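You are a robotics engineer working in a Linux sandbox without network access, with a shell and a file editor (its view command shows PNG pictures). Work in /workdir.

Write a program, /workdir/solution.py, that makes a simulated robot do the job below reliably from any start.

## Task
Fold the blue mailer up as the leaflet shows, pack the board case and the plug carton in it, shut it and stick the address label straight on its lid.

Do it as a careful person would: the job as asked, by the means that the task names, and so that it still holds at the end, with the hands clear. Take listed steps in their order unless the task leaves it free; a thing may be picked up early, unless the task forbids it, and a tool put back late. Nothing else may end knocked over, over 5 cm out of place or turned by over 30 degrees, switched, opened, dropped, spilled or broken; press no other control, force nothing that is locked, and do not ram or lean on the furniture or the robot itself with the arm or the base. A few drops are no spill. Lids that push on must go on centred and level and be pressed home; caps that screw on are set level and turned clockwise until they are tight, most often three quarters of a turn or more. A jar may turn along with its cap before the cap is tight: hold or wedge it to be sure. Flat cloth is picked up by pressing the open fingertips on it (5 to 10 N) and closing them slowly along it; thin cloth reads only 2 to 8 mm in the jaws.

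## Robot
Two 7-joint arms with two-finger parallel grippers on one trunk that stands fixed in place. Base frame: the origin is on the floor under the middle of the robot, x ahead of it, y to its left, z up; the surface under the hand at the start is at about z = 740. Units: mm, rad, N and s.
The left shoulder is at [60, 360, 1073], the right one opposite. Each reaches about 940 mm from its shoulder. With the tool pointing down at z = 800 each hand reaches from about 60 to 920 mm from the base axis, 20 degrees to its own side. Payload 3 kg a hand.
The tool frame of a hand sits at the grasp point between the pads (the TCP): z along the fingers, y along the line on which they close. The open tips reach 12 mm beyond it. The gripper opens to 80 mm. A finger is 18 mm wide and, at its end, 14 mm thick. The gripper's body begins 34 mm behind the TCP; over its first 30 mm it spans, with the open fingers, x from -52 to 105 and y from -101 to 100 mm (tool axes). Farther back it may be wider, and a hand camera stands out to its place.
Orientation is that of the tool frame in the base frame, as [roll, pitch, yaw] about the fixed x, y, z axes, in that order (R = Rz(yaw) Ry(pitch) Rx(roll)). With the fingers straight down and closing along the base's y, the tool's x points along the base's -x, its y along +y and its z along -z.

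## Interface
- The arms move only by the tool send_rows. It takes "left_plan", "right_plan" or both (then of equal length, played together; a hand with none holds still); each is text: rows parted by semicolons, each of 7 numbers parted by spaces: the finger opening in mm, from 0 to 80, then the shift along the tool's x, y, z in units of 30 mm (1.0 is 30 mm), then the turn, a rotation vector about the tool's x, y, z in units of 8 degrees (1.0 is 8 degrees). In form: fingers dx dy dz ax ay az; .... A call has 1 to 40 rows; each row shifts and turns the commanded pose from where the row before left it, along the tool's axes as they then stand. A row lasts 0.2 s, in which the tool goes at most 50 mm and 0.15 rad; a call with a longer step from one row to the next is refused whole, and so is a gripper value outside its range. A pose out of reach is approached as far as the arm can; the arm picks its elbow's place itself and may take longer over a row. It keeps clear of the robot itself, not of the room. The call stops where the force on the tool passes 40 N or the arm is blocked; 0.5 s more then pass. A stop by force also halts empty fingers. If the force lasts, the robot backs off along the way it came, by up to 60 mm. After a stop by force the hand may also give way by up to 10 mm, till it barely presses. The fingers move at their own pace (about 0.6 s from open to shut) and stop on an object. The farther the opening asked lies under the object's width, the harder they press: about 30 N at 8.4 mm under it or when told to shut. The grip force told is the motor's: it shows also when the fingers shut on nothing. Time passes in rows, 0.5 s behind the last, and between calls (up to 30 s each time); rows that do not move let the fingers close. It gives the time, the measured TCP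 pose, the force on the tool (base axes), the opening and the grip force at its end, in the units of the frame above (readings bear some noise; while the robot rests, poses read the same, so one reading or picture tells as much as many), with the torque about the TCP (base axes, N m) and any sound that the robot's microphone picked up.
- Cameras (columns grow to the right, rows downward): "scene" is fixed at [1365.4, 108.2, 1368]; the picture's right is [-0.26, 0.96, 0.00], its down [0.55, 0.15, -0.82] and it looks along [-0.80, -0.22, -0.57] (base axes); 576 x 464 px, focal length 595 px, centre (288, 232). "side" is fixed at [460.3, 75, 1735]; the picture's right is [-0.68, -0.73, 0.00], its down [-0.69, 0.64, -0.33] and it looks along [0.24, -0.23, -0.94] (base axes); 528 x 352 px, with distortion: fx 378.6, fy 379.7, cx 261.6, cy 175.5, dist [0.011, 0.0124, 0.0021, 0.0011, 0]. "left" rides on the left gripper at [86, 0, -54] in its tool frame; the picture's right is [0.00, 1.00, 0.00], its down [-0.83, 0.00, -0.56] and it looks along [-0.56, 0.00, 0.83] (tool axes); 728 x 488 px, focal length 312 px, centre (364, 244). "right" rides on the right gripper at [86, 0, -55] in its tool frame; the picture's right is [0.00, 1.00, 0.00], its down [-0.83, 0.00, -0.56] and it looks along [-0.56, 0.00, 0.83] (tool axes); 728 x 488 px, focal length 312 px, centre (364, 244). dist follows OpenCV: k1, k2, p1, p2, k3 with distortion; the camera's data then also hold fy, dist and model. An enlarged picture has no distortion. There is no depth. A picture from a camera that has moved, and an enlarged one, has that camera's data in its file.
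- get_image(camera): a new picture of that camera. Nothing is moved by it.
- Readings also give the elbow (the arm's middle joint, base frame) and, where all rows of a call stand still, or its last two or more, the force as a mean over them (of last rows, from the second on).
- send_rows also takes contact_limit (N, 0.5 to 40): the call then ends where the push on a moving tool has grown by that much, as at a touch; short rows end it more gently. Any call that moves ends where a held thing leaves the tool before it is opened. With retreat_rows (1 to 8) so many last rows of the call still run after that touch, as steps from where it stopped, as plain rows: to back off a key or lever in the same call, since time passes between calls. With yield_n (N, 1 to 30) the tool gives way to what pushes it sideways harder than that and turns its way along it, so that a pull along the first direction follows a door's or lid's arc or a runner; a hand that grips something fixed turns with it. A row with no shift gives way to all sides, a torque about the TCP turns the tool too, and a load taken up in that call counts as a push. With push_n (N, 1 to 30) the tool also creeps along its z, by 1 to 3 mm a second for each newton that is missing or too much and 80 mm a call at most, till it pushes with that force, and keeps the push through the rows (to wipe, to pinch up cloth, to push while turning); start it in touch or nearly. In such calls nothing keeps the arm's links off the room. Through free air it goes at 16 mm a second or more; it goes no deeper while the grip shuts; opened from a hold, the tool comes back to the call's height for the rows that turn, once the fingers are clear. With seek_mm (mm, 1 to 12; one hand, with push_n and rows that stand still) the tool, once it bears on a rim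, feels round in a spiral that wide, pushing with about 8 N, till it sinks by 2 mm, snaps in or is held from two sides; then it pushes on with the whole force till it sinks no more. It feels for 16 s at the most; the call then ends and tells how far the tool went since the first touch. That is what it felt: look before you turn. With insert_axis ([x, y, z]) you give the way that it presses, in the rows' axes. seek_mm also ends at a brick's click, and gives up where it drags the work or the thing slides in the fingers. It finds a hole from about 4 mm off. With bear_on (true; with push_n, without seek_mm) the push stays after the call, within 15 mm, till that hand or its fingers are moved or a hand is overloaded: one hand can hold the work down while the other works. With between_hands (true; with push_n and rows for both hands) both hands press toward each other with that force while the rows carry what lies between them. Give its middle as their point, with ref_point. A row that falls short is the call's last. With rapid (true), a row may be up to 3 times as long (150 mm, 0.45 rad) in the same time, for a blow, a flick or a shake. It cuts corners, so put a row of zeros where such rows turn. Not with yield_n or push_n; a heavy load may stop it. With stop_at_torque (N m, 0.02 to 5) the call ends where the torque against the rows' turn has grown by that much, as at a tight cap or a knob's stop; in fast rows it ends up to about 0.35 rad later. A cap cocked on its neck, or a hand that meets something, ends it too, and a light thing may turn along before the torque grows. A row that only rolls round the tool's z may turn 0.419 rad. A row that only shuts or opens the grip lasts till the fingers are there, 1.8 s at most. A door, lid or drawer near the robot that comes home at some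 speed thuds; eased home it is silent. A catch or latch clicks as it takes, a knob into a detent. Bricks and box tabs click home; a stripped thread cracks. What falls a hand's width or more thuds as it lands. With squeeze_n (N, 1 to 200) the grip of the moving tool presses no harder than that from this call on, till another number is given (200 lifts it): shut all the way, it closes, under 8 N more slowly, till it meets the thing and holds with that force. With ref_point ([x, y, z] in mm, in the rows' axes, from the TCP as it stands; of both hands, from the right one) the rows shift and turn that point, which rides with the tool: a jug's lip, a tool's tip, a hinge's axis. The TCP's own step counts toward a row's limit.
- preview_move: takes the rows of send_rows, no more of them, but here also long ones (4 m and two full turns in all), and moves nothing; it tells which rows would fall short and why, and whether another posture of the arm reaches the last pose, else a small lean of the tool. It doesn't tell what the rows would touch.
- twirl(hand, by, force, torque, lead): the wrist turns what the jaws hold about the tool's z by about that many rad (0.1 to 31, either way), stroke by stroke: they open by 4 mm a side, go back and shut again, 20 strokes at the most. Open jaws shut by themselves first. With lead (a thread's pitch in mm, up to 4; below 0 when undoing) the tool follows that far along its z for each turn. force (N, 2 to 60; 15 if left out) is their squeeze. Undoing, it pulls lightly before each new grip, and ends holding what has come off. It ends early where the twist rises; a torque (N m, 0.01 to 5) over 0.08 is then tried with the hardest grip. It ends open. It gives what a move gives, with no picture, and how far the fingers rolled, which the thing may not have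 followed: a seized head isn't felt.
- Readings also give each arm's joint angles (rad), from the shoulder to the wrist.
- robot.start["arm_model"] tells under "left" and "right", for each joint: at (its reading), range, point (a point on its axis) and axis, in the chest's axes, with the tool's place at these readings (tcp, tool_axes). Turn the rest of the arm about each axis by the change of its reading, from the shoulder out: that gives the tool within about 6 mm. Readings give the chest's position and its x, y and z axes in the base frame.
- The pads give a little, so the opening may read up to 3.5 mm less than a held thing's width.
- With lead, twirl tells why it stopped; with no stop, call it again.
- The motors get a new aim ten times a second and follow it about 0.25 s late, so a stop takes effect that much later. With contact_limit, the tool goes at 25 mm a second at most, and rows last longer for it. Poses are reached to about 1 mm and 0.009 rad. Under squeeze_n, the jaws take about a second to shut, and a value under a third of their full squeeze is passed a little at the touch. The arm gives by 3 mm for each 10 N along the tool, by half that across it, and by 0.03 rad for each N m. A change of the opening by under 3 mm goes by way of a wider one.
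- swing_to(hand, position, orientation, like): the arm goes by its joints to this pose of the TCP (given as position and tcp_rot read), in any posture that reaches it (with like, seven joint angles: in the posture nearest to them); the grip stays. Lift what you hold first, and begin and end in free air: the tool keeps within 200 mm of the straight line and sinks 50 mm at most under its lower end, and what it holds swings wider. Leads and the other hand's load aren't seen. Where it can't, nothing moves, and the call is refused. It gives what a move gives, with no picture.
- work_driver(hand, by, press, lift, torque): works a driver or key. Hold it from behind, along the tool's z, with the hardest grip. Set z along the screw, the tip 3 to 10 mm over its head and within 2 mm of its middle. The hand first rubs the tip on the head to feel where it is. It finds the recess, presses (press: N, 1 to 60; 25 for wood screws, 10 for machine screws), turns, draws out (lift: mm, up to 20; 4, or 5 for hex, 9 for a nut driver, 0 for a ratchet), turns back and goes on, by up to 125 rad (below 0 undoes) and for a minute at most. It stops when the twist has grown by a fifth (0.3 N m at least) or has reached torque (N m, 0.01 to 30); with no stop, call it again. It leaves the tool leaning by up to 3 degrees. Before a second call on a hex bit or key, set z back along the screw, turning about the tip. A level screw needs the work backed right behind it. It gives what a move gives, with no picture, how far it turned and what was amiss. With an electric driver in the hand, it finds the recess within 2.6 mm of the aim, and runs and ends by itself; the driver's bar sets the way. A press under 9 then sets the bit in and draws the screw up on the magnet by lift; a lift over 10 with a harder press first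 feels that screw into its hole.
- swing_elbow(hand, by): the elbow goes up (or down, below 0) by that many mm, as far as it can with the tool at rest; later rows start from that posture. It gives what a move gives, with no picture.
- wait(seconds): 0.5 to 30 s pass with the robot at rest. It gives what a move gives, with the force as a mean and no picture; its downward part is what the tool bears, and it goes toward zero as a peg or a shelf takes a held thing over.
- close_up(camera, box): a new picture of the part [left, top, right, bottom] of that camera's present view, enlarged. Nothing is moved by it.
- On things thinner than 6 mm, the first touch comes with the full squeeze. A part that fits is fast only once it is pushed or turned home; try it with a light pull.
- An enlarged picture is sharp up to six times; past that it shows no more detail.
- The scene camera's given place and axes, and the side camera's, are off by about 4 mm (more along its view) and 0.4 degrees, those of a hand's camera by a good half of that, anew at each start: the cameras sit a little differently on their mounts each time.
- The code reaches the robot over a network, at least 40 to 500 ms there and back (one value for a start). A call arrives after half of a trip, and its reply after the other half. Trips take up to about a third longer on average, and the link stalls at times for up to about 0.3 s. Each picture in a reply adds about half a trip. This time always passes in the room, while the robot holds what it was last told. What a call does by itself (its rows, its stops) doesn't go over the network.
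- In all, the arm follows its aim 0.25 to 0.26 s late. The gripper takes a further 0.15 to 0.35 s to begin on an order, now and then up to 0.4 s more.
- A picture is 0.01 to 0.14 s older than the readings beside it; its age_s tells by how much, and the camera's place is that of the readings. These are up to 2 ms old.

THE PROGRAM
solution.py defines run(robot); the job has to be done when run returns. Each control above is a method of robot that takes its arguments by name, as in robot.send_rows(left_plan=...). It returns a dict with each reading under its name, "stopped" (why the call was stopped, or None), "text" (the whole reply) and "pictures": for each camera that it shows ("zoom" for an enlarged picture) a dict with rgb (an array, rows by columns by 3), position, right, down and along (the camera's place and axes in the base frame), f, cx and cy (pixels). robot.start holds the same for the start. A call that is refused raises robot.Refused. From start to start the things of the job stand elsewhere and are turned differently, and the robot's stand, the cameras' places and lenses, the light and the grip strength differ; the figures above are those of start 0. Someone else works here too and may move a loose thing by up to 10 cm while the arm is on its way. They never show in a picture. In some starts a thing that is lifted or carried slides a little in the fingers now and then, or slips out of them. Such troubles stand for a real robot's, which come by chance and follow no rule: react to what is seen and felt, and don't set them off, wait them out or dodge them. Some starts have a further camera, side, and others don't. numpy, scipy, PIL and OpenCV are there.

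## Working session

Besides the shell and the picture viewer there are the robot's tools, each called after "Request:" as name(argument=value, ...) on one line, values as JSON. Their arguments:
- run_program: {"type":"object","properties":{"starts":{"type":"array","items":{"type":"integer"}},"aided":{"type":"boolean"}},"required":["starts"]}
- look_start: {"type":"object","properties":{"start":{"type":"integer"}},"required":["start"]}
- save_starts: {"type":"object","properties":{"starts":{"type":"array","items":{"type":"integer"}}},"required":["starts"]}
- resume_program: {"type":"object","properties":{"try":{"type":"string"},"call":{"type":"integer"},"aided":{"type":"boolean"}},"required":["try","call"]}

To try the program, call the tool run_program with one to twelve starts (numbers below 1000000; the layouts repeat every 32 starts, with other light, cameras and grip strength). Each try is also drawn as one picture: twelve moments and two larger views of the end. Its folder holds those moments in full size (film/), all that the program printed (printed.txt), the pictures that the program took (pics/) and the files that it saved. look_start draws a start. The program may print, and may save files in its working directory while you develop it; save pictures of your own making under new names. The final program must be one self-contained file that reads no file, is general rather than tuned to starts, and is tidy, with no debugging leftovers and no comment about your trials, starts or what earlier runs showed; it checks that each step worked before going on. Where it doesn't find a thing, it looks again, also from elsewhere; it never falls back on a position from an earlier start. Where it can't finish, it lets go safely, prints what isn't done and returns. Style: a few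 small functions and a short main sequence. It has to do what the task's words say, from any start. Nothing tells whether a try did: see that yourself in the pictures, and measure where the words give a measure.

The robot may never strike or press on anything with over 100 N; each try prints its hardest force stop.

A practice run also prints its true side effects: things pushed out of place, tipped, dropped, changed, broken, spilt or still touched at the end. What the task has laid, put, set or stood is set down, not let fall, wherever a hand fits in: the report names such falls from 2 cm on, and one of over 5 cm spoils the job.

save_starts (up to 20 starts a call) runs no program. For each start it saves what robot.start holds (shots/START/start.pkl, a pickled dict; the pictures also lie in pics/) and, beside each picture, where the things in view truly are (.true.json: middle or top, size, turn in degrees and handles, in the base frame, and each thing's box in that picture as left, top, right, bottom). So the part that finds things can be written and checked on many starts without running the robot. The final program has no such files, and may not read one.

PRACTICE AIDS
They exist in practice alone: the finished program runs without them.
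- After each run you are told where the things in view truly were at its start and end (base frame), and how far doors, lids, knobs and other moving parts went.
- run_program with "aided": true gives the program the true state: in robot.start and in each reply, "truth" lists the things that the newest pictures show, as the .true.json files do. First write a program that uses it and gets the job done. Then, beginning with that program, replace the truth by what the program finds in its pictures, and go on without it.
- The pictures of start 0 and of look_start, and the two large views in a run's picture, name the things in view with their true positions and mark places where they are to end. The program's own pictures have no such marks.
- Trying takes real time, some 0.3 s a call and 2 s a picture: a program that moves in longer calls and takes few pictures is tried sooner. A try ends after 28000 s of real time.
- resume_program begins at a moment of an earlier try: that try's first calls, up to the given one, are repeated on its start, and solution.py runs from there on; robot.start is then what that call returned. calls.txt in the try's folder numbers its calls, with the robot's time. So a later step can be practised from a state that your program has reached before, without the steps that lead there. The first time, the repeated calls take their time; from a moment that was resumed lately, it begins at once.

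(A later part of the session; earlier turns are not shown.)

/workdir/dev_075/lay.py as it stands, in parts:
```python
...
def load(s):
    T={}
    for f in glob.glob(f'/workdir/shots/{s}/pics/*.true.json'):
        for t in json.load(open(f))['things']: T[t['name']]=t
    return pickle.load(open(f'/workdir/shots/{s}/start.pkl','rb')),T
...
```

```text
truly, parts that move: blue mailer right lid wing turns from 90 (shut) to 0 (open) degrees: 0 at the start, -0.5 to 172 on the way, 100.2 at the end; blue mailer tuck flap turns from 90 (shut) to 0 (open) degrees: -0 at the start, -0 to 116 on the way, 86.5 at the end; blue mailer lid turns from 90 (shut) to 0 (open) degrees: -0 at the start, -4.3 to 95.7 on the way, 92.8 at the end; blue mailer right back ear turns from 90 (shut) to 0 (open) degrees: 0 at the start, -50.3 to 153.3 on the way, 89.5 at the end; blue mailer front wall turns from 90 (shut) to 0 (open) degrees: 0 at the start, 0 to 146.5 on the way, 89 at the end; blue mailer right front ear turns from 90 (shut) to 0 (open) degrees: -0 at the start, -27.9 to 160.3 on the way, 89.5 at the end; blue mailer back wall turns from 90 (shut) to 0 (open) degrees: -0 at the start, -0 to 154.4 on the way, 89.6 at the end; blue mailer left front ear turns from 90 (shut) to 0 (open) degrees: -0 at the start, -27.9 to 158 on the way, 89.5 at the end
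The mailer is packed, shut and labelled.

start 434: the program ran to its end; ended at 935 s after 501 calls; force stops 0; side effects: none; picture: runs/075_start434/film.png
truly, at the start (base frame, mm): blue mailer middle [504.0, 377.0, 741.0], turned -130.0 degrees; board case middle [768.0, 508.0, 748.0], turned 48.0 degrees; blue mailer inside top [507.0, 375.0, 743.0], turned -130.0 degrees; plug carton middle [643.0, 632.0, 748.0], turned 134.0 degrees; address label middle [428.0, 140.0, 815.0], turned -137.0 degrees; blue mailer left front ear middle [513.0, 520.0, 741.0], turned to -0.0 degrees (shut 90.0, open 0.0); blue mailer front wall middle [439.0, 432.0, 741.0], turned to 0.0 degrees (shut 90.0, open 0.0); label feeder middle [457.0, 110.0, 777.0], turned -137.0 degrees; blue mailer left outer wall middle [584.0, 471.0, 741.0], turned to -0.0 degrees (shut 90.0, open 0.0); blue mailer left wall top middle [605.0, 497.0, 741.0], turned to 0.0 degrees (shut 90.0, open 0.0); blue mailer right lid wing middle [569.0, 188.0, 741.0], turned to 0.0 degrees (shut 90.0, open 0.0); leaflet middle [830.0, 147.0, 873.0], turned -134.0 degrees; blue mailer left inner wall middle [625.0, 521.0, 741.0], turned to 0.0 degrees (shut 90.0, open 0.0); blue mailer right front ear middle [366.0, 344.0, 741.0], turned to -0.0 degrees (shut 90.0, open 0.0); blue mailer tuck flap middle [697.0, 216.0, 741.0], turned to -0.0 degrees (shut 90.0, open 0.0); blue mailer left back ear middle [643.0, 411.0, 741.0], turned to 0.0 degrees (shut 90.0, open 0.0)
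truly, at the end (base frame, mm): blue mailer middle [571.0, 378.0, 741.0], turned -80.0 degrees; board case middle [580.0, 341.0, 751.0], turned 11.0 degrees; blue mailer inside top [575.0, 379.0, 743.0], turned -80.0 degrees; plug carton middle [569.0, 415.0, 751.0], turned -170.0 degrees; address label middle [577.0, 358.0, 800.0], turned -79.0 degrees; blue mailer left wall top middle [555.0, 467.0, 801.0], turned to 86.0 degrees (shut 90.0, open 0.0); blue mailer left outer wall middle [555.0, 470.0, 771.0], turned to 89.5 degrees (shut 90.0, open 0.0); blue mailer left front ear middle [524.0, 461.0, 770.0], turned to 89.5 degrees (shut 90.0, open 0.0); blue mailer left inner wall middle [556.0, 463.0, 772.0], turned to 93.3 degrees (shut 90.0, open 0.0); blue mailer left lid wing middle [558.0, 456.0, 777.0], turned to 99.1 degrees (shut 90.0, open 0.0); blue mailer left back ear middle [586.0, 472.0, 769.0], turned to 89.5 degrees (shut 90.0, open 0.0); blue mailer right wall top middle [587.0, 289.0, 801.0], turned to 88.6 degrees (shut 90.0, open 0.0); blue mailer right outer wall middle [588.0, 286.0, 771.0], turned to 89.5 degrees (shut 90.0, open 0.0); blue mailer right back ear middle [618.0, 295.0, 769.0], turned to 89.5 degrees (shut 90.0, open 0.0); blue mailer right inner wall middle [587.0, 293.0, 772.0], turned to 90.7 degrees (shut 90.0, open 0.0); blue mailer right lid wing middle [586.0, 301.0, 777.0], turned to 99.1 degrees (shut 90.0, open 0.0)
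truly, parts that move: blue mailer left front ear turns from 90 (shut) to 0 (open) degrees: -0 at the start, -21.1 to 158 on the way, 89.5 at the end; blue mailer front wall turns from 90 (shut) to 0 (open) degrees: 0 at the start, 0 to 143.9 on the way, 89 at the end; blue mailer left outer wall turns from 90 (shut) to 0 (open) degrees: -0 at the start, -1.6 to 90.4 on the way, 89.5 at the end; blue mailer left wall top turns from 90 (shut) to 0 (open) degrees: 0 at the start, -0.3 to 98.4 on the way, 86 at the end; blue mailer right lid wing turns from 90 (shut) to 0 (open) degrees: 0 at the start, -0.5 to 172 on the way, 99.1 at the end; blue mailer left inner wall turns from 90 (shut) to 0 (open) degrees: 0 at the start, 0 to 110.8 on the way, 93.3 at the end; blue mailer right front ear turns from 90 (shut) to 0 (open) degrees: -0 at the start, -21.1 to 158.2 on the way, 89.5 at the end; blue mailer tuck flap turns from 90 (shut) to 0 (open) degrees: -0 at the start, -0 to 116.2 on the way, 87.7 at the end
The mailer is packed, shut and labelled.

start 443: the program ran to its end; ended at 1137 s after 549 calls; force stops 1, the hardest at 40 N; side effects: none; picture: runs/075_start443/film.png
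truly, at the start (base frame, mm): blue mailer middle [508.0, 351.0, 741.0], turned -118.0 degrees; board case middle [835.0, 338.0, 748.0], turned -101.0 degrees; blue mailer inside top [511.0, 349.0, 743.0], turned -118.0 degrees; plug carton middle [660.0, 599.0, 748.0], turned -91.0 degrees; address label middle [490.0, 87.0, 815.0], turned -112.0 degrees; label feeder middle [528.0, 72.0, 777.0], turned -112.0 degrees; blue mailer front wall middle [432.0, 391.0, 741.0], turned to 0.0 degrees (shut 90.0, open 0.0); blue mailer right front ear middle [379.0, 289.0, 741.0], turned to -0.0 degrees (shut 90.0, open 0.0); blue mailer left front ear middle [487.0, 492.0, 741.0], turned to -0.0 degrees (shut 90.0, open 0.0); blue mailer right outer wall middle [450.0, 243.0, 741.0], turned to -0.0 degrees (shut 90.0, open 0.0); blue mailer right inner wall middle [420.0, 185.0, 741.0], turned to 0.0 degrees (shut 90.0, open 0.0); blue mailer right wall top middle [435.0, 214.0, 741.0], turned to 0.0 degrees (shut 90.0, open 0.0); blue mailer right back ear middle [529.0, 210.0, 741.0], turned to 0.0 degrees (shut 90.0, open 0.0); blue mailer left outer wall middle [565.0, 460.0, 741.0], turned to -0.0 degrees (shut 90.0, open 0.0); blue mailer right lid wing middle [610.0, 179.0, 741.0], turned to 0.0 degrees (shut 90.0, open 0.0); blue mailer left wall top middle [581.0, 489.0, 741.0], turned to 0.0 degrees (shut 90.0, open 0.0)
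truly, at the end (base frame, mm): blue mailer middle [610.0, 349.0, 741.0], turned -80.0 degrees; board case middle [618.0, 320.0, 751.0], turned -170.0 degrees; blue mailer inside top [614.0, 350.0, 743.0], turned -80.0 degrees; plug carton middle [604.0, 386.0, 751.0], turned -170.0 degrees; address label middle [617.0, 331.0, 800.0], turned -80.0 degrees; blue mailer left wall top middle [594.0, 438.0, 801.0], turned to 85.3 degrees (shut 90.0, open 0.0); blue mailer left outer wall middle [593.0, 441.0, 771.0], turned to 89.5 degrees (shut 90.0, open 0.0); blue mailer left front ear middle [562.0, 432.0, 770.0], turned to 89.5 degrees (shut 90.0, open 0.0); blue mailer left inner wall middle [595.0, 434.0, 772.0], turned to 94.0 degrees (shut 90.0, open 0.0); blue mailer left lid wing middle [598.0, 427.0, 777.0], turned to 99.0 degrees (shut 90.0, open 0.0); blue mailer left back ear middle [625.0, 444.0, 770.0], turned to 89.5 degrees (shut 90.0, open 0.0); blue mailer right wall top middle [626.0, 261.0, 801.0], turned to 89.1 degrees (shut 90.0, open 0.0); blue mailer right outer wall middle [627.0, 257.0, 771.0], turned to 89.5 degrees (shut 90.0, open 0.0); label feeder middle [528.0, 72.0, 777.0], turned -112.0 degrees; blue mailer right back ear middle [657.0, 266.0, 770.0], turned to 89.5 degrees (shut 90.0, open 0.0); blue mailer right inner wall middle [625.0, 264.0, 772.0], turned to 90.2 degrees (shut 90.0, open 0.0)
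truly, parts that move: blue mailer front wall turns from 90 (shut) to 0 (open) degrees: 0 at the start, 0 to 146.1 on the way, 89 at the end; blue mailer right front ear turns from 90 (shut) to 0 (open) degrees: -0 at the start, -27.3 to 160.1 on the way, 90.3 at the end; blue mailer left front ear turns from 90 (shut) to 0 (open) degrees: -0 at the start, -27.3 to 162.6 on the way, 89.5 at the end; blue mailer right outer wall turns from 90 (shut) to 0 (open) degrees: -0 at the start, -0 to 90.4 on the way, 89.5 at the end; blue mailer right inner wall turns from 90 (shut) to 0 (open) degrees: 0 at the start, 0 to 109 on the way, 90.2 at the end; blue mailer right wall top turns from 90 (shut) to 0 (open) degrees: 0 at the start, 0 to 99.3 on the way, 89.1 at the end; blue mailer right back ear turns from 90 (shut) to 0 (open) degrees: 0 at the start, -51.2 to 151.5 on the way, 89.5 at the end; blue mailer left outer wall turns from 90 (shut) to 0 (open) degrees: -0 at the start, -1.1 to 90.5 on the way, 89.5 at the end
Trouble in raising the front wall: the front wall has sprung back
The mailer is packed, shut and labelled.

start 416: the program ran to its end; ended at 1132 s after 512 calls; force stops 0; side effects: none; picture: runs/075_start416/film.png
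truly, at the start (base frame, mm): blue mailer middle [619.0, -42.0, 741.0], turned -171.0 degrees; board case middle [910.0, -261.0, 748.0], turned 99.0 degrees; blue mailer inside top [619.0, -46.0, 743.0], turned -171.0 degrees; plug carton middle [837.0, -142.0, 748.0], turned -177.0 degrees; address label middle [420.0, -212.0, 815.0], turned -172.0 degrees; label feeder middle [425.0, -253.0, 777.0], turned -172.0 degrees; blue mailer right lid wing middle [542.0, -227.0, 741.0], turned to 0.0 degrees (shut 90.0, open 0.0); blue mailer front wall middle [606.0, 42.0, 741.0], turned to 0.0 degrees (shut 90.0, open 0.0); blue mailer right back ear middle [518.0, -143.0, 741.0], turned to 0.0 degrees (shut 90.0, open 0.0); blue mailer right front ear middle [493.0, 24.0, 741.0], turned to -0.0 degrees (shut 90.0, open 0.0); blue mailer right inner wall middle [433.0, -71.0, 741.0], turned to 0.0 degrees (shut 90.0, open 0.0); blue mailer right wall top middle [465.0, -66.0, 741.0], turned to 0.0 degrees (shut 90.0, open 0.0); blue mailer left front ear middle [720.0, 58.0, 741.0], turned to -0.0 degrees (shut 90.0, open 0.0); blue mailer lid middle [644.0, -211.0, 741.0], turned to -0.0 degrees (shut 90.0, open 0.0); leaflet middle [695.0, -433.0, 873.0], turned 180.0 degrees; blue mailer right outer wall middle [497.0, -61.0, 741.0], turned to -0.0 degrees (shut 90.0, open 0.0)
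truly, at the end (base frame, mm): blue mailer middle [619.0, 3.0, 741.0], turned -88.0 degrees; board case middle [627.0, -27.0, 751.0], turned -178.0 degrees; blue mailer inside top [623.0, 4.0, 743.0], turned -88.0 degrees; plug carton middle [624.0, 42.0, 751.0], turned -178.0 degrees; address label middle [623.0, -19.0, 800.0], turned -87.0 degrees; blue mailer left wall top middle [616.0, 94.0, 801.0], turned to 86.0 degrees (shut 90.0, open 0.0); blue mailer left outer wall middle [616.0, 97.0, 771.0], turned to 89.5 degrees (shut 90.0, open 0.0); blue mailer left front ear middle [584.0, 93.0, 770.0], turned to 89.5 degrees (shut 90.0, open 0.0); blue mailer left inner wall middle [617.0, 90.0, 772.0], turned to 93.3 degrees (shut 90.0, open 0.0); blue mailer left lid wing middle [619.0, 81.0, 777.0], turned to 100.8 degrees (shut 90.0, open 0.0); blue mailer left back ear middle [648.0, 95.0, 770.0], turned to 89.5 degrees (shut 90.0, open 0.0); blue mailer right wall top middle [622.0, -87.0, 801.0], turned to 90.3 degrees (shut 90.0, open 0.0); blue mailer right outer wall middle [622.0, -90.0, 771.0], turned to 89.5 degrees (shut 90.0, open 0.0); blue mailer right back ear middle [654.0, -86.0, 770.0], turned to 89.5 degrees (shut 90.0, open 0.0); blue mailer right inner wall middle [622.0, -83.0, 771.0], turned to 89.0 degrees (shut 90.0, open 0.0); blue mailer right lid wing middle [623.0, -75.0, 777.0], turned to 99.9 degrees (shut 90.0, open 0.0)
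truly, parts that move: blue mailer right lid wing turns from 90 (shut) to 0 (open) degrees: 0 at the start, -2.1 to 172 on the way, 99.9 at the end; blue mailer front wall turns from 90 (shut) to 0 (open) degrees: 0 at the start, 0 to 145.1 on the way, 89 at the end; blue mailer right back ear turns from 90 (shut) to 0 (open) degrees: 0 at the start, -74.7 to 149.6 on the way, 89.5 at the end; blue mailer right front ear turns from 90 (shut) to 0 (open) degrees: -0 at the start, -24.4 to 168.5 on the way, 89.5 at the end; blue mailer right inner wall turns from 90 (shut) to 0 (open) degrees: 0 at the start, 0 to 110.2 on the way, 89 at the end; blue mailer right wall top turns from 90 (shut) to 0 (open) degrees: 0 at the start, -0.4 to 98.7 on the way, 90.3 at the end; blue mailer left front ear turns from 90 (shut) to 0 (open) degrees: -0 at the start, -24.4 to 154.8 on the way, 89.5 at the end; blue mailer lid turns from 90 (shut) to 0 (open) degrees: -0 at the start, -5.7 to 96.6 on the way, 92.4 at the end
The mailer is packed, shut and labelled.

start 418: the program ran to its end; ended at 994 s after 514 calls; force stops 0; side effects: none; picture: runs/075_start418/film.png
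truly, at the start (base frame, mm): blue mailer middle [586.0, -33.0, 741.0], turned -161.0 degrees; board case middle [844.0, -247.0, 748.0], turned -131.0 degrees; blue mailer inside top [587.0, -37.0, 743.0], turned -161.0 degrees; plug carton middle [849.0, 68.0, 748.0], turned 153.0 degrees; address label middle [352.0, -188.0, 815.0], turned -170.0 degrees; leaflet middle [645.0, -433.0, 873.0], turned 180.0 degrees; blue mailer right lid wing middle [542.0, -229.0, 741.0], turned to 0.0 degrees (shut 90.0, open 0.0); blue mailer left front ear middle [668.0, 84.0, 741.0], turned to -0.0 degrees (shut 90.0, open 0.0); label feeder middle [360.0, -228.0, 777.0], turned -170.0 degrees; blue mailer tuck flap middle [666.0, -271.0, 741.0], turned to -0.0 degrees (shut 90.0, open 0.0); blue mailer lid middle [640.0, -195.0, 741.0], turned to -0.0 degrees (shut 90.0, open 0.0); blue mailer right back ear middle [504.0, -150.0, 741.0], turned to 0.0 degrees (shut 90.0, open 0.0); blue mailer front wall middle [559.0, 48.0, 741.0], turned to 0.0 degrees (shut 90.0, open 0.0); blue mailer left wall top middle [734.0, 17.0, 741.0], turned to 0.0 degrees (shut 90.0, open 0.0); blue mailer left outer wall middle [703.0, 6.0, 741.0], turned to -0.0 degrees (shut 90.0, open 0.0); blue mailer left inner wall middle [764.0, 27.0, 741.0], turned to 0.0 degrees (shut 90.0, open 0.0)
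truly, at the end (base frame, mm): blue mailer middle [549.0, 5.0, 741.0], turned -89.0 degrees; board case middle [553.0, -28.0, 751.0], turned -178.0 degrees; blue mailer inside top [553.0, 5.0, 743.0], turned -89.0 degrees; plug carton middle [551.0, 42.0, 751.0], turned -178.0 degrees; address label middle [551.0, -14.0, 800.0], turned -88.0 degrees; blue mailer left wall top middle [547.0, 96.0, 800.0], turned to 92.2 degrees (shut 90.0, open 0.0); blue mailer left outer wall middle [547.0, 99.0, 771.0], turned to 89.5 degrees (shut 90.0, open 0.0); blue mailer left front ear middle [515.0, 95.0, 770.0], turned to 89.5 degrees (shut 90.0, open 0.0); blue mailer left lid wing middle [548.0, 84.0, 777.0], turned to 99.7 degrees (shut 90.0, open 0.0); blue mailer left inner wall middle [547.0, 92.0, 771.0], turned to 87.1 degrees (shut 90.0, open 0.0); blue mailer left back ear middle [578.0, 96.0, 770.0], turned to 89.5 degrees (shut 90.0, open 0.0); blue mailer right wall top middle [551.0, -85.0, 801.0], turned to 88.5 degrees (shut 90.0, open 0.0); blue mailer right outer wall middle [551.0, -88.0, 771.0], turned to 89.5 degrees (shut 90.0, open 0.0); blue mailer right back ear middle [582.0, -84.0, 770.0], turned to 89.5 degrees (shut 90.0, open 0.0); blue mailer right inner wall middle [551.0, -81.0, 772.0], turned to 90.8 degrees (shut 90.0, open 0.0); blue mailer right lid wing middle [552.0, -73.0, 777.0], turned to 98.9 degrees (shut 90.0, open 0.0)
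truly, parts that move: blue mailer right lid wing turns from 90 (shut) to 0 (open) degrees: 0 at the start, -2.5 to 172 on the way, 98.9 at the end; blue mailer left front ear turns from 90 (shut) to 0 (open) degrees: -0 at the start, -20.3 to 148.7 on the way, 89.5 at the end; blue mailer tuck flap turns from 90 (shut) to 0 (open) degrees: -0 at the start, -0 to 115.2 on the way, 87.3 at the end; blue mailer lid turns from 90 (shut) to 0 (open) degrees: -0 at the start, -5.6 to 93.8 on the way, 92.2 at the end; blue mailer right back ear turns from 90 (shut) to 0 (open) degrees: 0 at the start, -75.9 to 151.5 on the way, 89.5 at the end; blue mailer front wall turns from 90 (shut) to 0 (open) degrees: 0 at the start, 0 to 143.6 on the way, 89 at the end; blue mailer left wall top turns from 90 (shut) to 0 (open) degrees: 0 at the start, 0 to 98.8 on the way, 92.2 at the end; blue mailer left outer wall turns from 90 (shut) to 0 (open) degrees: -0 at the start, -0 to 90.5 on the way, 89.5 at the end
The mailer is packed, shut and labelled.

start 429: the program ran to its end; ended at 948 s after 491 calls; force stops 1, the hardest at 40 N; side effects: none; picture: runs/075_start429/film.png
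truly, at the start (base frame, mm): blue mailer middle [622.0, 22.0, 741.0], turned 166.0 degrees; board case middle [819.0, -235.0, 748.0], turned 3.0 degrees; blue mailer inside top [621.0, 19.0, 743.0], turned 166.0 degrees; plug carton middle [829.0, 75.0, 748.0], turned -66.0 degrees; address label middle [359.0, -194.0, 815.0], turned -172.0 degrees; blue mailer front wall middle [642.0, 106.0, 741.0], turned to 0.0 degrees (shut 90.0, open 0.0); blue mailer tuck flap middle [560.0, -221.0, 741.0], turned to -0.0 degrees (shut 90.0, open 0.0); blue mailer left front ear middle [754.0, 77.0, 741.0], turned to -0.0 degrees (shut 90.0, open 0.0); blue mailer lid middle [580.0, -143.0, 741.0], turned to -0.0 degrees (shut 90.0, open 0.0); blue mailer right front ear middle [531.0, 133.0, 741.0], turned to -0.0 degrees (shut 90.0, open 0.0); leaflet middle [675.0, -425.0, 873.0], turned -179.0 degrees; label feeder middle [365.0, -235.0, 777.0], turned -172.0 degrees; blue mailer right lid wing middle [479.0, -118.0, 741.0], turned to 0.0 degrees (shut 90.0, open 0.0); blue mailer left lid wing middle [680.0, -169.0, 741.0], turned to 0.0 degrees (shut 90.0, open 0.0); blue mailer left outer wall middle [741.0, -8.0, 741.0], turned to -0.0 degrees (shut 90.0, open 0.0); blue mailer back wall middle [601.0, -61.0, 741.0], turned to -0.0 degrees (shut 90.0, open 0.0)
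truly, at the end (base frame, mm): blue mailer middle [563.0, 11.0, 741.0], turned -90.0 degrees; board case middle [566.0, -20.0, 751.0], turned 0.0 degrees; blue mailer inside top [567.0, 11.0, 743.0], turned -90.0 degrees; plug carton middle [567.0, 48.0, 751.0], turned 0.0 degrees; address label middle [571.0, -12.0, 800.0], turned -89.0 degrees; blue mailer left wall top middle [564.0, 101.0, 801.0], turned to 88.9 degrees (shut 90.0, open 0.0); blue mailer left outer wall middle [564.0, 105.0, 771.0], turned to 89.5 degrees (shut 90.0, open 0.0); blue mailer left front ear middle [532.0, 101.0, 770.0], turned to 89.5 degrees (shut 90.0, open 0.0); blue mailer left inner wall middle [564.0, 97.0, 772.0], turned to 90.4 degrees (shut 90.0, open 0.0); blue mailer left lid wing middle [566.0, 89.0, 777.0], turned to 99.8 degrees (shut 90.0, open 0.0); blue mailer left back ear middle [596.0, 101.0, 770.0], turned to 89.5 degrees (shut 90.0, open 0.0); blue mailer right wall top middle [563.0, -79.0, 801.0], turned to 88.7 degrees (shut 90.0, open 0.0); blue mailer right outer wall middle [563.0, -83.0, 771.0], turned to 89.5 degrees (shut 90.0, open 0.0); blue mailer right back ear middle [595.0, -79.0, 770.0], turned to 89.5 degrees (shut 90.0, open 0.0); blue mailer right inner wall middle [563.0, -75.0, 772.0], turned to 90.6 degrees (shut 90.0, open 0.0); blue mailer right lid wing middle [565.0, -68.0, 777.0], turned to 98.9 degrees (shut 90.0, open 0.0)
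truly, parts that move: blue mailer front wall turns from 90 (shut) to 0 (open) degrees: 0 at the start, 0 to 144.7 on the way, 89.2 at the end; blue mailer tuck flap turns from 90 (shut) to 0 (open) degrees: -0 at the start, -0 to 116.1 on the way, 86.2 at the end; blue mailer left front ear turns from 90 (shut) to 0 (open) degrees: -0 at the start, -23.3 to 157.9 on the way, 89.5 at the end; blue mailer lid turns from 90 (shut) to 0 (open) degrees: -0 at the start, -5.1 to 96.7 on the way, 93.2 at the end; blue mailer right front ear turns from 90 (shut) to 0 (open) degrees: -0 at the start, -23.3 to 163.6 on the way, 89.5 at the end; blue mailer right lid wing turns from 90 (shut) to 0 (open) degrees: 0 at the start, -2.5 to 172 on the way, 98.9 at the end; blue mailer left lid wing turns from 90 (shut) to 0 (open) degrees: 0 at the start, 0 to 172 on the way, 99.8 at the end; blue mailer left outer wall turns from 90 (shut) to 0 (open) degrees: -0 at the start, -0 to 90.5 on the way, 89.5 at the end
The mailer is packed, shut and labelled.

start 435: the program ran to its end; ended at 954 s after 514 calls; force stops 1, the hardest at 40 N; side effects: none; picture: runs/075_start435/film.png
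truly, at the start (base frame, mm): blue mailer middle [605.0, 19.0, 741.0], turned 169.0 degrees; board case middle [850.0, -150.0, 748.0], turned 172.0 degrees; blue mailer inside top [605.0, 15.0, 743.0], turned 169.0 degrees; plug carton middle [836.0, 79.0, 748.0], turned -172.0 degrees; address label middle [371.0, -195.0, 815.0], turned -170.0 degrees; leaflet middle [645.0, -433.0, 873.0], turned 180.0 degrees; blue mailer tuck flap middle [557.0, -228.0, 741.0], turned to -0.0 degrees (shut 90.0, open 0.0); label feeder middle [378.0, -235.0, 777.0], turned -170.0 degrees; blue mailer lid middle [572.0, -149.0, 741.0], turned to -0.0 degrees (shut 90.0, open 0.0); blue mailer left lid wing middle [674.0, -169.0, 741.0], turned to 0.0 degrees (shut 90.0, open 0.0); blue mailer front wall middle [622.0, 103.0, 741.0], turned to 0.0 degrees (shut 90.0, open 0.0); blue mailer right front ear middle [509.0, 124.0, 741.0], turned to -0.0 degrees (shut 90.0, open 0.0); blue mailer right lid wing middle [471.0, -129.0, 741.0], turned to 0.0 degrees (shut 90.0, open 0.0); blue mailer back wall middle [589.0, -66.0, 741.0], turned to -0.0 degrees (shut 90.0, open 0.0); blue mailer left front ear middle [734.0, 80.0, 741.0], turned to -0.0 degrees (shut 90.0, open 0.0); blue mailer left back ear middle [702.0, -87.0, 741.0], turned to 0.0 degrees (shut 90.0, open 0.0)
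truly, at the end (base frame, mm): blue mailer middle [570.0, 4.0, 741.0], turned -89.0 degrees; board case middle [574.0, -26.0, 751.0], turned -179.0 degrees; blue mailer inside top [574.0, 4.0, 743.0], turned -89.0 degrees; plug carton middle [572.0, 42.0, 751.0], turned -179.0 degrees; address label middle [571.0, -17.0, 800.0], turned -88.0 degrees; blue mailer left wall top middle [568.0, 95.0, 801.0], turned to 89.3 degrees (shut 90.0, open 0.0); blue mailer left outer wall middle [568.0, 98.0, 771.0], turned to 89.5 degrees (shut 90.0, open 0.0); blue mailer left front ear middle [536.0, 94.0, 770.0], turned to 89.5 degrees (shut 90.0, open 0.0); blue mailer left lid wing middle [570.0, 83.0, 777.0], turned to 100.0 degrees (shut 90.0, open 0.0); blue mailer left inner wall middle [568.0, 91.0, 772.0], turned to 90.0 degrees (shut 90.0, open 0.0); blue mailer left back ear middle [600.0, 95.0, 770.0], turned to 89.5 degrees (shut 90.0, open 0.0); blue mailer right wall top middle [572.0, -86.0, 801.0], turned to 86.7 degrees (shut 90.0, open 0.0); blue mailer right outer wall middle [572.0, -89.0, 771.0], turned to 89.5 degrees (shut 90.0, open 0.0); blue mailer right back ear middle [603.0, -85.0, 770.0], turned to 89.5 degrees (shut 90.0, open 0.0); blue mailer right inner wall middle [572.0, -82.0, 772.0], turned to 92.6 degrees (shut 90.0, open 0.0); blue mailer right lid wing middle [573.0, -74.0, 777.0], turned to 98.8 degrees (shut 90.0, open 0.0)
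truly, parts that move: blue mailer tuck flap turns from 90 (shut) to 0 (open) degrees: -0 at the start, -0 to 116 on the way, 87.2 at the end; blue mailer lid turns from 90 (shut) to 0 (open) degrees: -0 at the start, -5.5 to 94.8 on the way, 92.3 at the end; blue mailer left lid wing turns from 90 (shut) to 0 (open) degrees: 0 at the start, 0 to 172 on the way, 100 at the end; blue mailer front wall turns from 90 (shut) to 0 (open) degrees: 0 at the start, 0 to 143.9 on the way, 89 at the end; blue mailer right front ear turns from 90 (shut) to 0 (open) degrees: -0 at the start, -21.1 to 172 on the way, 89.5 at the end; blue mailer right lid wing turns from 90 (shut) to 0 (open) degrees: 0 at the start, -2.6 to 172 on the way, 98.8 at the end; blue mailer back wall turns from 90 (shut) to 0 (open) degrees: -0 at the start, -0 to 160.9 on the way, 90.2 at the end; blue mailer left front ear turns from 90 (shut) to 0 (open) degrees: -0 at the start, -21.1 to 160.3 on the way, 89.5 at the end
The mailer is packed, shut and labelled.

start 437: the program ran to its end; ended at 1064 s after 503 calls; force stops 0; side effects: none; picture: runs/075_start437/film.png
truly, at the start (base frame, mm): blue mailer middle [644.0, 22.0, 741.0], turned -179.0 degrees; board case middle [871.0, -254.0, 748.0], turned -155.0 degrees; blue mailer inside top [644.0, 18.0, 743.0], turned -179.0 degrees; plug carton middle [886.0, -96.0, 748.0], turned 28.0 degrees; address label middle [410.0, -192.0, 815.0], turned -177.0 degrees; label feeder middle [412.0, -233.0, 777.0], turned -177.0 degrees; blue mailer right lid wing middle [543.0, -151.0, 741.0], turned to 0.0 degrees (shut 90.0, open 0.0); blue mailer tuck flap middle [648.0, -229.0, 741.0], turned to -0.0 degrees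 (shut 90.0, open 0.0); leaflet middle [695.0, -433.0, 873.0], turned 180.0 degrees; blue mailer front wall middle [642.0, 108.0, 741.0], turned to -0.0 degrees (shut 90.0, open 0.0); blue mailer lid middle [647.0, -148.0, 741.0], turned to -0.0 degrees (shut 90.0, open 0.0); blue mailer left front ear middle [757.0, 109.0, 741.0], turned to -0.0 degrees (shut 90.0, open 0.0); blue mailer right back ear middle [530.0, -64.0, 741.0], turned to 0.0 degrees (shut 90.0, open 0.0); blue mailer left outer wall middle [767.0, 25.0, 741.0], turned to -0.0 degrees (shut 90.0, open 0.0); blue mailer right front ear middle [527.0, 105.0, 741.0], turned to -0.0 degrees (shut 90.0, open 0.0); blue mailer left wall top middle [800.0, 25.0, 741.0], turned to 0.0 degrees (shut 90.0, open 0.0)
truly, at the end (base frame, mm): blue mailer middle [611.0, 1.0, 741.0], turned -90.0 degrees; board case middle [614.0, -34.0, 751.0], turned -180.0 degrees; blue mailer inside top [615.0, 1.0, 743.0], turned -90.0 degrees; plug carton middle [614.0, 39.0, 751.0], turned 0.0 degrees; address label middle [615.0, -18.0, 800.0], turned -89.0 degrees; blue mailer left wall top middle [611.0, 91.0, 801.0], turned to 88.0 degrees (shut 90.0, open 0.0); blue mailer left outer wall middle [611.0, 95.0, 771.0], turned to 89.5 degrees (shut 90.0, open 0.0); blue mailer left front ear middle [579.0, 91.0, 770.0], turned to 89.5 degrees (shut 90.0, open 0.0); blue mailer left inner wall middle [611.0, 87.0, 772.0], turned to 91.3 degrees (shut 90.0, open 0.0); blue mailer left lid wing middle [613.0, 80.0, 777.0], turned to 99.4 degrees (shut 90.0, open 0.0); blue mailer left back ear middle [643.0, 91.0, 770.0], turned to 89.5 degrees (shut 90.0, open 0.0); blue mailer right wall top middle [611.0, -89.0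, 801.0], turned to 89.9 degrees (shut 90.0, open 0.0); blue mailer right outer wall middle [611.0, -92.0, 771.0], turned to 89.5 degrees (shut 90.0, open 0.0); blue mailer right inner wall middle [611.0, -85.0, 772.0], turned to 89.4 degrees (shut 90.0, open 0.0); blue mailer right lid wing middle [613.0, -77.0, 777.0], turned to 100.1 degrees (shut 90.0, open 0.0); blue mailer lid middle [613.0, 1.0, 798.0], turned to 92.7 degrees (shut 90.0, open 0.0)
truly, parts that move: blue mailer right lid wing turns from 90 (shut) to 0 (open) degrees: 0 at the start, -2.1 to 172 on the way, 100.1 at the end; blue mailer tuck flap turns from 90 (shut) to 0 (open) degrees: -0 at the start, -0 to 115.4 on the way, 86.7 at the end; blue mailer front wall turns from 90 (shut) to 0 (open) degrees: -0 at the start, -0.1 to 144.3 on the way, 89 at the end; blue mailer lid turns from 90 (shut) to 0 (open) degrees: -0 at the start, -4.9 to 93.2 on the way, 92.7 at the end; blue mailer left front ear turns from 90 (shut) to 0 (open) degrees: -0 at the start, -22.3 to 154.6 on the way, 89.5 at the end; blue mailer right back ear turns from 90 (shut) to 0 (open) degrees: 0 at the start, -72.9 to 149 on the way, 89.5 at the end; blue mailer left outer wall turns from 90 (shut) to 0 (open) degrees: -0 at the start, -0.3 to 90.4 on the way, 89.5 at the end; blue mailer right front ear turns from 90 (shut) to 0 (open) degrees: -0 at the start, -22.3 to 161.3 on the way, 89.5 at the end
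The mailer is packed, shut and labelled.

start 442: the program ran to its end; ended at 1154 s after 519 calls; force stops 1, the hardest at 40 N; side effects: none; picture: runs/075_start442/film.png
truly, at the start (base frame, mm): blue mailer middle [540.0, -54.0, 741.0], turned -170.0 degrees; board case middle [828.0, -178.0, 748.0], turned -173.0 degrees; blue mailer inside top [540.0, -58.0, 743.0], turned -170.0 degrees; plug carton middle [820.0, 62.0, 748.0], turned -157.0 degrees; address label middle [356.0, -197.0, 815.0], turned -175.0 degrees; label feeder middle [360.0, -238.0, 777.0], turned -175.0 degrees; blue mailer right lid wing middle [466.0, -240.0, 741.0], turned to 0.0 degrees (shut 90.0, open 0.0); blue mailer right back ear middle [440.0, -156.0, 741.0], turned to 0.0 degrees (shut 90.0, open 0.0); blue mailer lid middle [568.0, -222.0, 741.0], turned to -0.0 degrees (shut 90.0, open 0.0); blue mailer tuck flap middle [581.0, -302.0, 741.0], turned to -0.0 degrees (shut 90.0, open 0.0); blue mailer back wall middle [554.0, -139.0, 741.0], turned to -0.0 degrees (shut 90.0, open 0.0); blue mailer front wall middle [525.0, 31.0, 741.0], turned to 0.0 degrees (shut 90.0, open 0.0); blue mailer left front ear middle [639.0, 49.0, 741.0], turned to -0.0 degrees (shut 90.0, open 0.0); blue mailer right outer wall middle [418.0, -74.0, 741.0], turned to -0.0 degrees (shut 90.0, open 0.0); leaflet middle [645.0, -433.0, 873.0], turned 180.0 degrees; blue mailer right wall top middle [386.0, -80.0, 741.0], turned to 0.0 degrees (shut 90.0, open 0.0)
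truly, at the end (base frame, mm): blue mailer middle [551.0, 5.0, 741.0], turned -90.0 degrees; board case middle [554.0, -25.0, 751.0], turned 179.0 degrees; plug carton middle [553.0, 43.0, 751.0], turned 180.0 degrees; address label middle [553.0, -16.0, 800.0], turned -90.0 degrees; blue mailer left wall top middle [552.0, 96.0, 801.0], turned to 84.8 degrees (shut 90.0, open 0.0); blue mailer left outer wall middle [552.0, 99.0, 771.0], turned to 89.5 degrees (shut 90.0, open 0.0); blue mailer left front ear middle [520.0, 96.0, 770.0], turned to 89.5 degrees (shut 90.0, open 0.0); blue mailer left inner wall middle [552.0, 92.0, 772.0], turned to 94.5 degrees (shut 90.0, open 0.0); blue mailer left lid wing middle [554.0, 84.0, 777.0], turned to 100.2 degrees (shut 90.0, open 0.0); blue mailer left back ear middle [584.0, 95.0, 770.0], turned to 89.5 degrees (shut 90.0, open 0.0); blue mailer right wall top middle [551.0, -85.0, 801.0], turned to 90.2 degrees (shut 90.0, open 0.0); blue mailer right outer wall middle [551.0, -88.0, 771.0], turned to 89.5 degrees (shut 90.0, open 0.0); blue mailer right back ear middle [582.0, -85.0, 770.0], turned to 89.5 degrees (shut 90.0, open 0.0); blue mailer right inner wall middle [551.0, -81.0, 771.0], turned to 89.1 degrees (shut 90.0, open 0.0); blue mailer right lid wing middle [552.0, -73.0, 777.0], turned to 99.6 degrees (shut 90.0, open 0.0); blue mailer lid middle [553.0, 5.0, 798.0], turned to 92.2 degrees (shut 90.0, open 0.0)
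truly, parts that move: blue mailer right lid wing turns from 90 (shut) to 0 (open) degrees: 0 at the start, -1.9 to 172 on the way, 99.6 at the end; blue mailer right back ear turns from 90 (shut) to 0 (open) degrees: 0 at the start, -69.8 to 149.4 on the way, 89.5 at the end; blue mailer lid turns from 90 (shut) to 0 (open) degrees: -0 at the start, -4.6 to 95 on the way, 92.2 at the end; blue mailer tuck flap turns from 90 (shut) to 0 (open) degrees: -0 at the start, -0 to 115.6 on the way, 87.2 at the end; blue mailer back wall turns from 90 (shut) to 0 (open) degrees: -0 at the start, -0 to 159.6 on the way, 90.2 at the end; blue mailer front wall turns from 90 (shut) to 0 (open) degrees: 0 at the start, 0 to 145.6 on the way, 89 at the end; blue mailer left front ear turns from 90 (shut) to 0 (open) degrees: -0 at the start, -25.8 to 164.3 on the way, 89.5 at the end; blue mailer right outer wall turns from 90 (shut) to 0 (open) degrees: -0 at the start, -0 to 90.5 on the way, 89.5 at the end
The mailer is packed, shut and labelled.

start 447: the program ran to its end; ended at 1069 s after 544 calls; force stops 1, the hardest at 40 N; side effects: none; picture: runs/075_start447/film.png
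truly, at the start (base frame, mm): blue mailer middle [639.0, -99.0, 741.0], turned -163.0 degrees; board case middle [847.0, -323.0, 748.0], turned -49.0 degrees; blue mailer inside top [640.0, -103.0, 743.0], turned -163.0 degrees; plug carton middle [909.0, -191.0, 748.0], turned 42.0 degrees; address label middle [413.0, -243.0, 815.0], turned -178.0 degrees; blue mailer right front ear middle [505.0, -51.0, 741.0], turned to -0.0 degrees (shut 90.0, open 0.0); label feeder middle [414.0, -284.0, 777.0], turned -178.0 degrees; blue mailer front wall middle [614.0, -17.0, 741.0], turned to 0.0 degrees (shut 90.0, open 0.0); blue mailer right outer wall middle [521.0, -134.0, 741.0], turned to -0.0 degrees (shut 90.0, open 0.0); leaflet middle [691.0, -531.0, 873.0], turned 179.0 degrees; blue mailer right wall top middle [490.0, -144.0, 741.0], turned to 0.0 degrees (shut 90.0, open 0.0); blue mailer right inner wall middle [459.0, -153.0, 741.0], turned to 0.0 degrees (shut 90.0, open 0.0); blue mailer right lid wing middle [588.0, -293.0, 741.0], turned to 0.0 degrees (shut 90.0, open 0.0); blue mailer left front ear middle [725.0, 15.0, 741.0], turned to -0.0 degrees (shut 90.0, open 0.0); blue mailer right back ear middle [553.0, -213.0, 741.0], turned to 0.0 degrees (shut 90.0, open 0.0); blue mailer tuck flap middle [711.0, -340.0, 741.0], turned to -0.0 degrees (shut 90.0, open 0.0)
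truly, at the end (base frame, mm): blue mailer middle [609.0, -96.0, 741.0], turned -90.0 degrees; board case middle [610.0, -129.0, 751.0], turned 1.0 degrees; blue mailer inside top [613.0, -96.0, 743.0], turned -90.0 degrees; plug carton middle [609.0, -58.0, 751.0], turned 1.0 degrees; address label middle [617.0, -118.0, 800.0], turned -90.0 degrees; blue mailer left wall top middle [609.0, -5.0, 801.0], turned to 85.7 degrees (shut 90.0, open 0.0); blue mailer left outer wall middle [608.0, -2.0, 771.0], turned to 89.5 degrees (shut 90.0, open 0.0); blue mailer left front ear middle [576.0, -6.0, 770.0], turned to 89.5 degrees (shut 90.0, open 0.0); blue mailer left inner wall middle [609.0, -9.0, 772.0], turned to 93.6 degrees (shut 90.0, open 0.0); blue mailer left lid wing middle [610.0, -17.0, 777.0], turned to 99.5 degrees (shut 90.0, open 0.0); blue mailer left back ear middle [640.0, -5.0, 769.0], turned to 89.5 degrees (shut 90.0, open 0.0); blue mailer right wall top middle [609.0, -186.0, 800.0], turned to 92.1 degrees (shut 90.0, open 0.0); blue mailer right outer wall middle [609.0, -189.0, 771.0], turned to 89.5 degrees (shut 90.0, open 0.0); blue mailer right back ear middle [640.0, -186.0, 769.0], turned to 89.5 degrees (shut 90.0, open 0.0); blue mailer right inner wall middle [609.0, -182.0, 771.0], turned to 87.2 degrees (shut 90.0, open 0.0); blue mailer right lid wing middle [610.0, -174.0, 777.0], turned to 98.9 degrees (shut 90.0, open 0.0)
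truly, parts that move: blue mailer right front ear turns from 90 (shut) to 0 (open) degrees: -0 at the start, -21.9 to 161.5 on the way, 89.5 at the end; blue mailer front wall turns from 90 (shut) to 0 (open) degrees: 0 at the start, 0 to 144.2 on the way, 89 at the end; blue mailer right outer wall turns from 90 (shut) to 0 (open) degrees: -0 at the start, -0.1 to 90.5 on the way, 89.5 at the end; blue mailer right wall top turns from 90 (shut) to 0 (open) degrees: 0 at the start, -1.5 to 99.4 on the way, 92.1 at the end; blue mailer right inner wall turns from 90 (shut) to 0 (open) degrees: 0 at the start, 0 to 110.8 on the way, 87.2 at the end; blue mailer right lid wing turns from 90 (shut) to 0 (open) degrees: 0 at the start, -3 to 172 on the way, 98.9 at the end; blue mailer left front ear turns from 90 (shut) to 0 (open) degrees: -0 at the start, -21.9 to 155.3 on the way, 89.5 at the end; blue mailer right back ear turns from 90 (shut) to 0 (open) degrees: 0 at the start, -72.2 to 149.8 on the way, 89.5 at the end
Trouble in packing the plug carton: the plug carton has slipped out of the fingers
The mailer is packed, shut and labelled.
```

```bash
cd /workdir && cmp solution.py runs/075_start447/solution.py && echo same-as-run; grep -n "open(\|pickle\|truth\|TRUE\|log(" solution.py | head; grep -n "print(" solution.py; grep -n "#" solution.py | grep -i "start\|trial\|run \|earlier\|layout"; cat > /tmp/ends.py <<'E'
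import glob,json,numpy as np
from PIL import Image,ImageDraw
ends={446:(604,3),478:(599,6),430:(653,176),434:(571,378),443:(610,349),416:(619,3),418:(549,5),429:(563,11),435:(570,4),437:(611,1),442:(551,5),447:(609,-96)}
M=Image.new('RGB',(1280,780))
for i,(n,(x,y)) in enumerate(ends.items()):
    f=sorted(glob.glob(f'runs/075_start{n}/pics/*_scene.png'))[-1]; c=json.load(open(f[:-3]+'json'))
    d=np.array([x,y,780])-c['position']; z=d@c['along']; u=c['cx']+c['f']*(d@c['right'])/z; v=c['cy']+c['f']*(d@c['down'])/z; w=150*c['f']/z
    im=Image.open(f).convert('RGB').crop((int(u-w),int(v-w*.8125),int(u+w),int(v+w*.8125))).resize((320,260),Image.LANCZOS); ImageDraw.Draw(im).text((4,4),str(n),fill='yellow')
    M.paste(im,(i%4*320,i//4*260))
M.save('/tmp/ends075.png')
E
python3 /tmp/ends.py
```

```text
same-as-run
1329:                print(f'Trouble in {name}: {trouble}')
1333:            return print('Not done: ' + ', '.join(step[0] for step in STEPS[number:]))
1334:    print('The mailer is packed, shut and labelled.')
```

View /tmp/ends075.png

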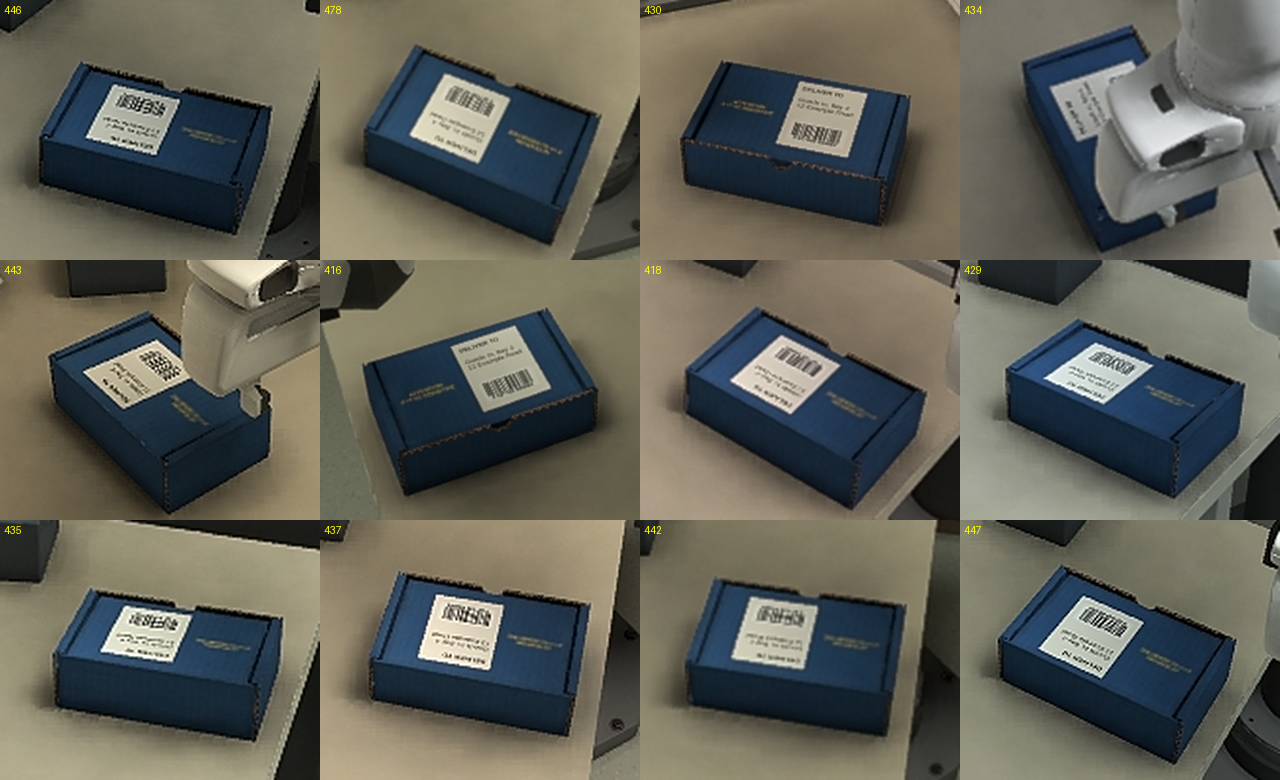

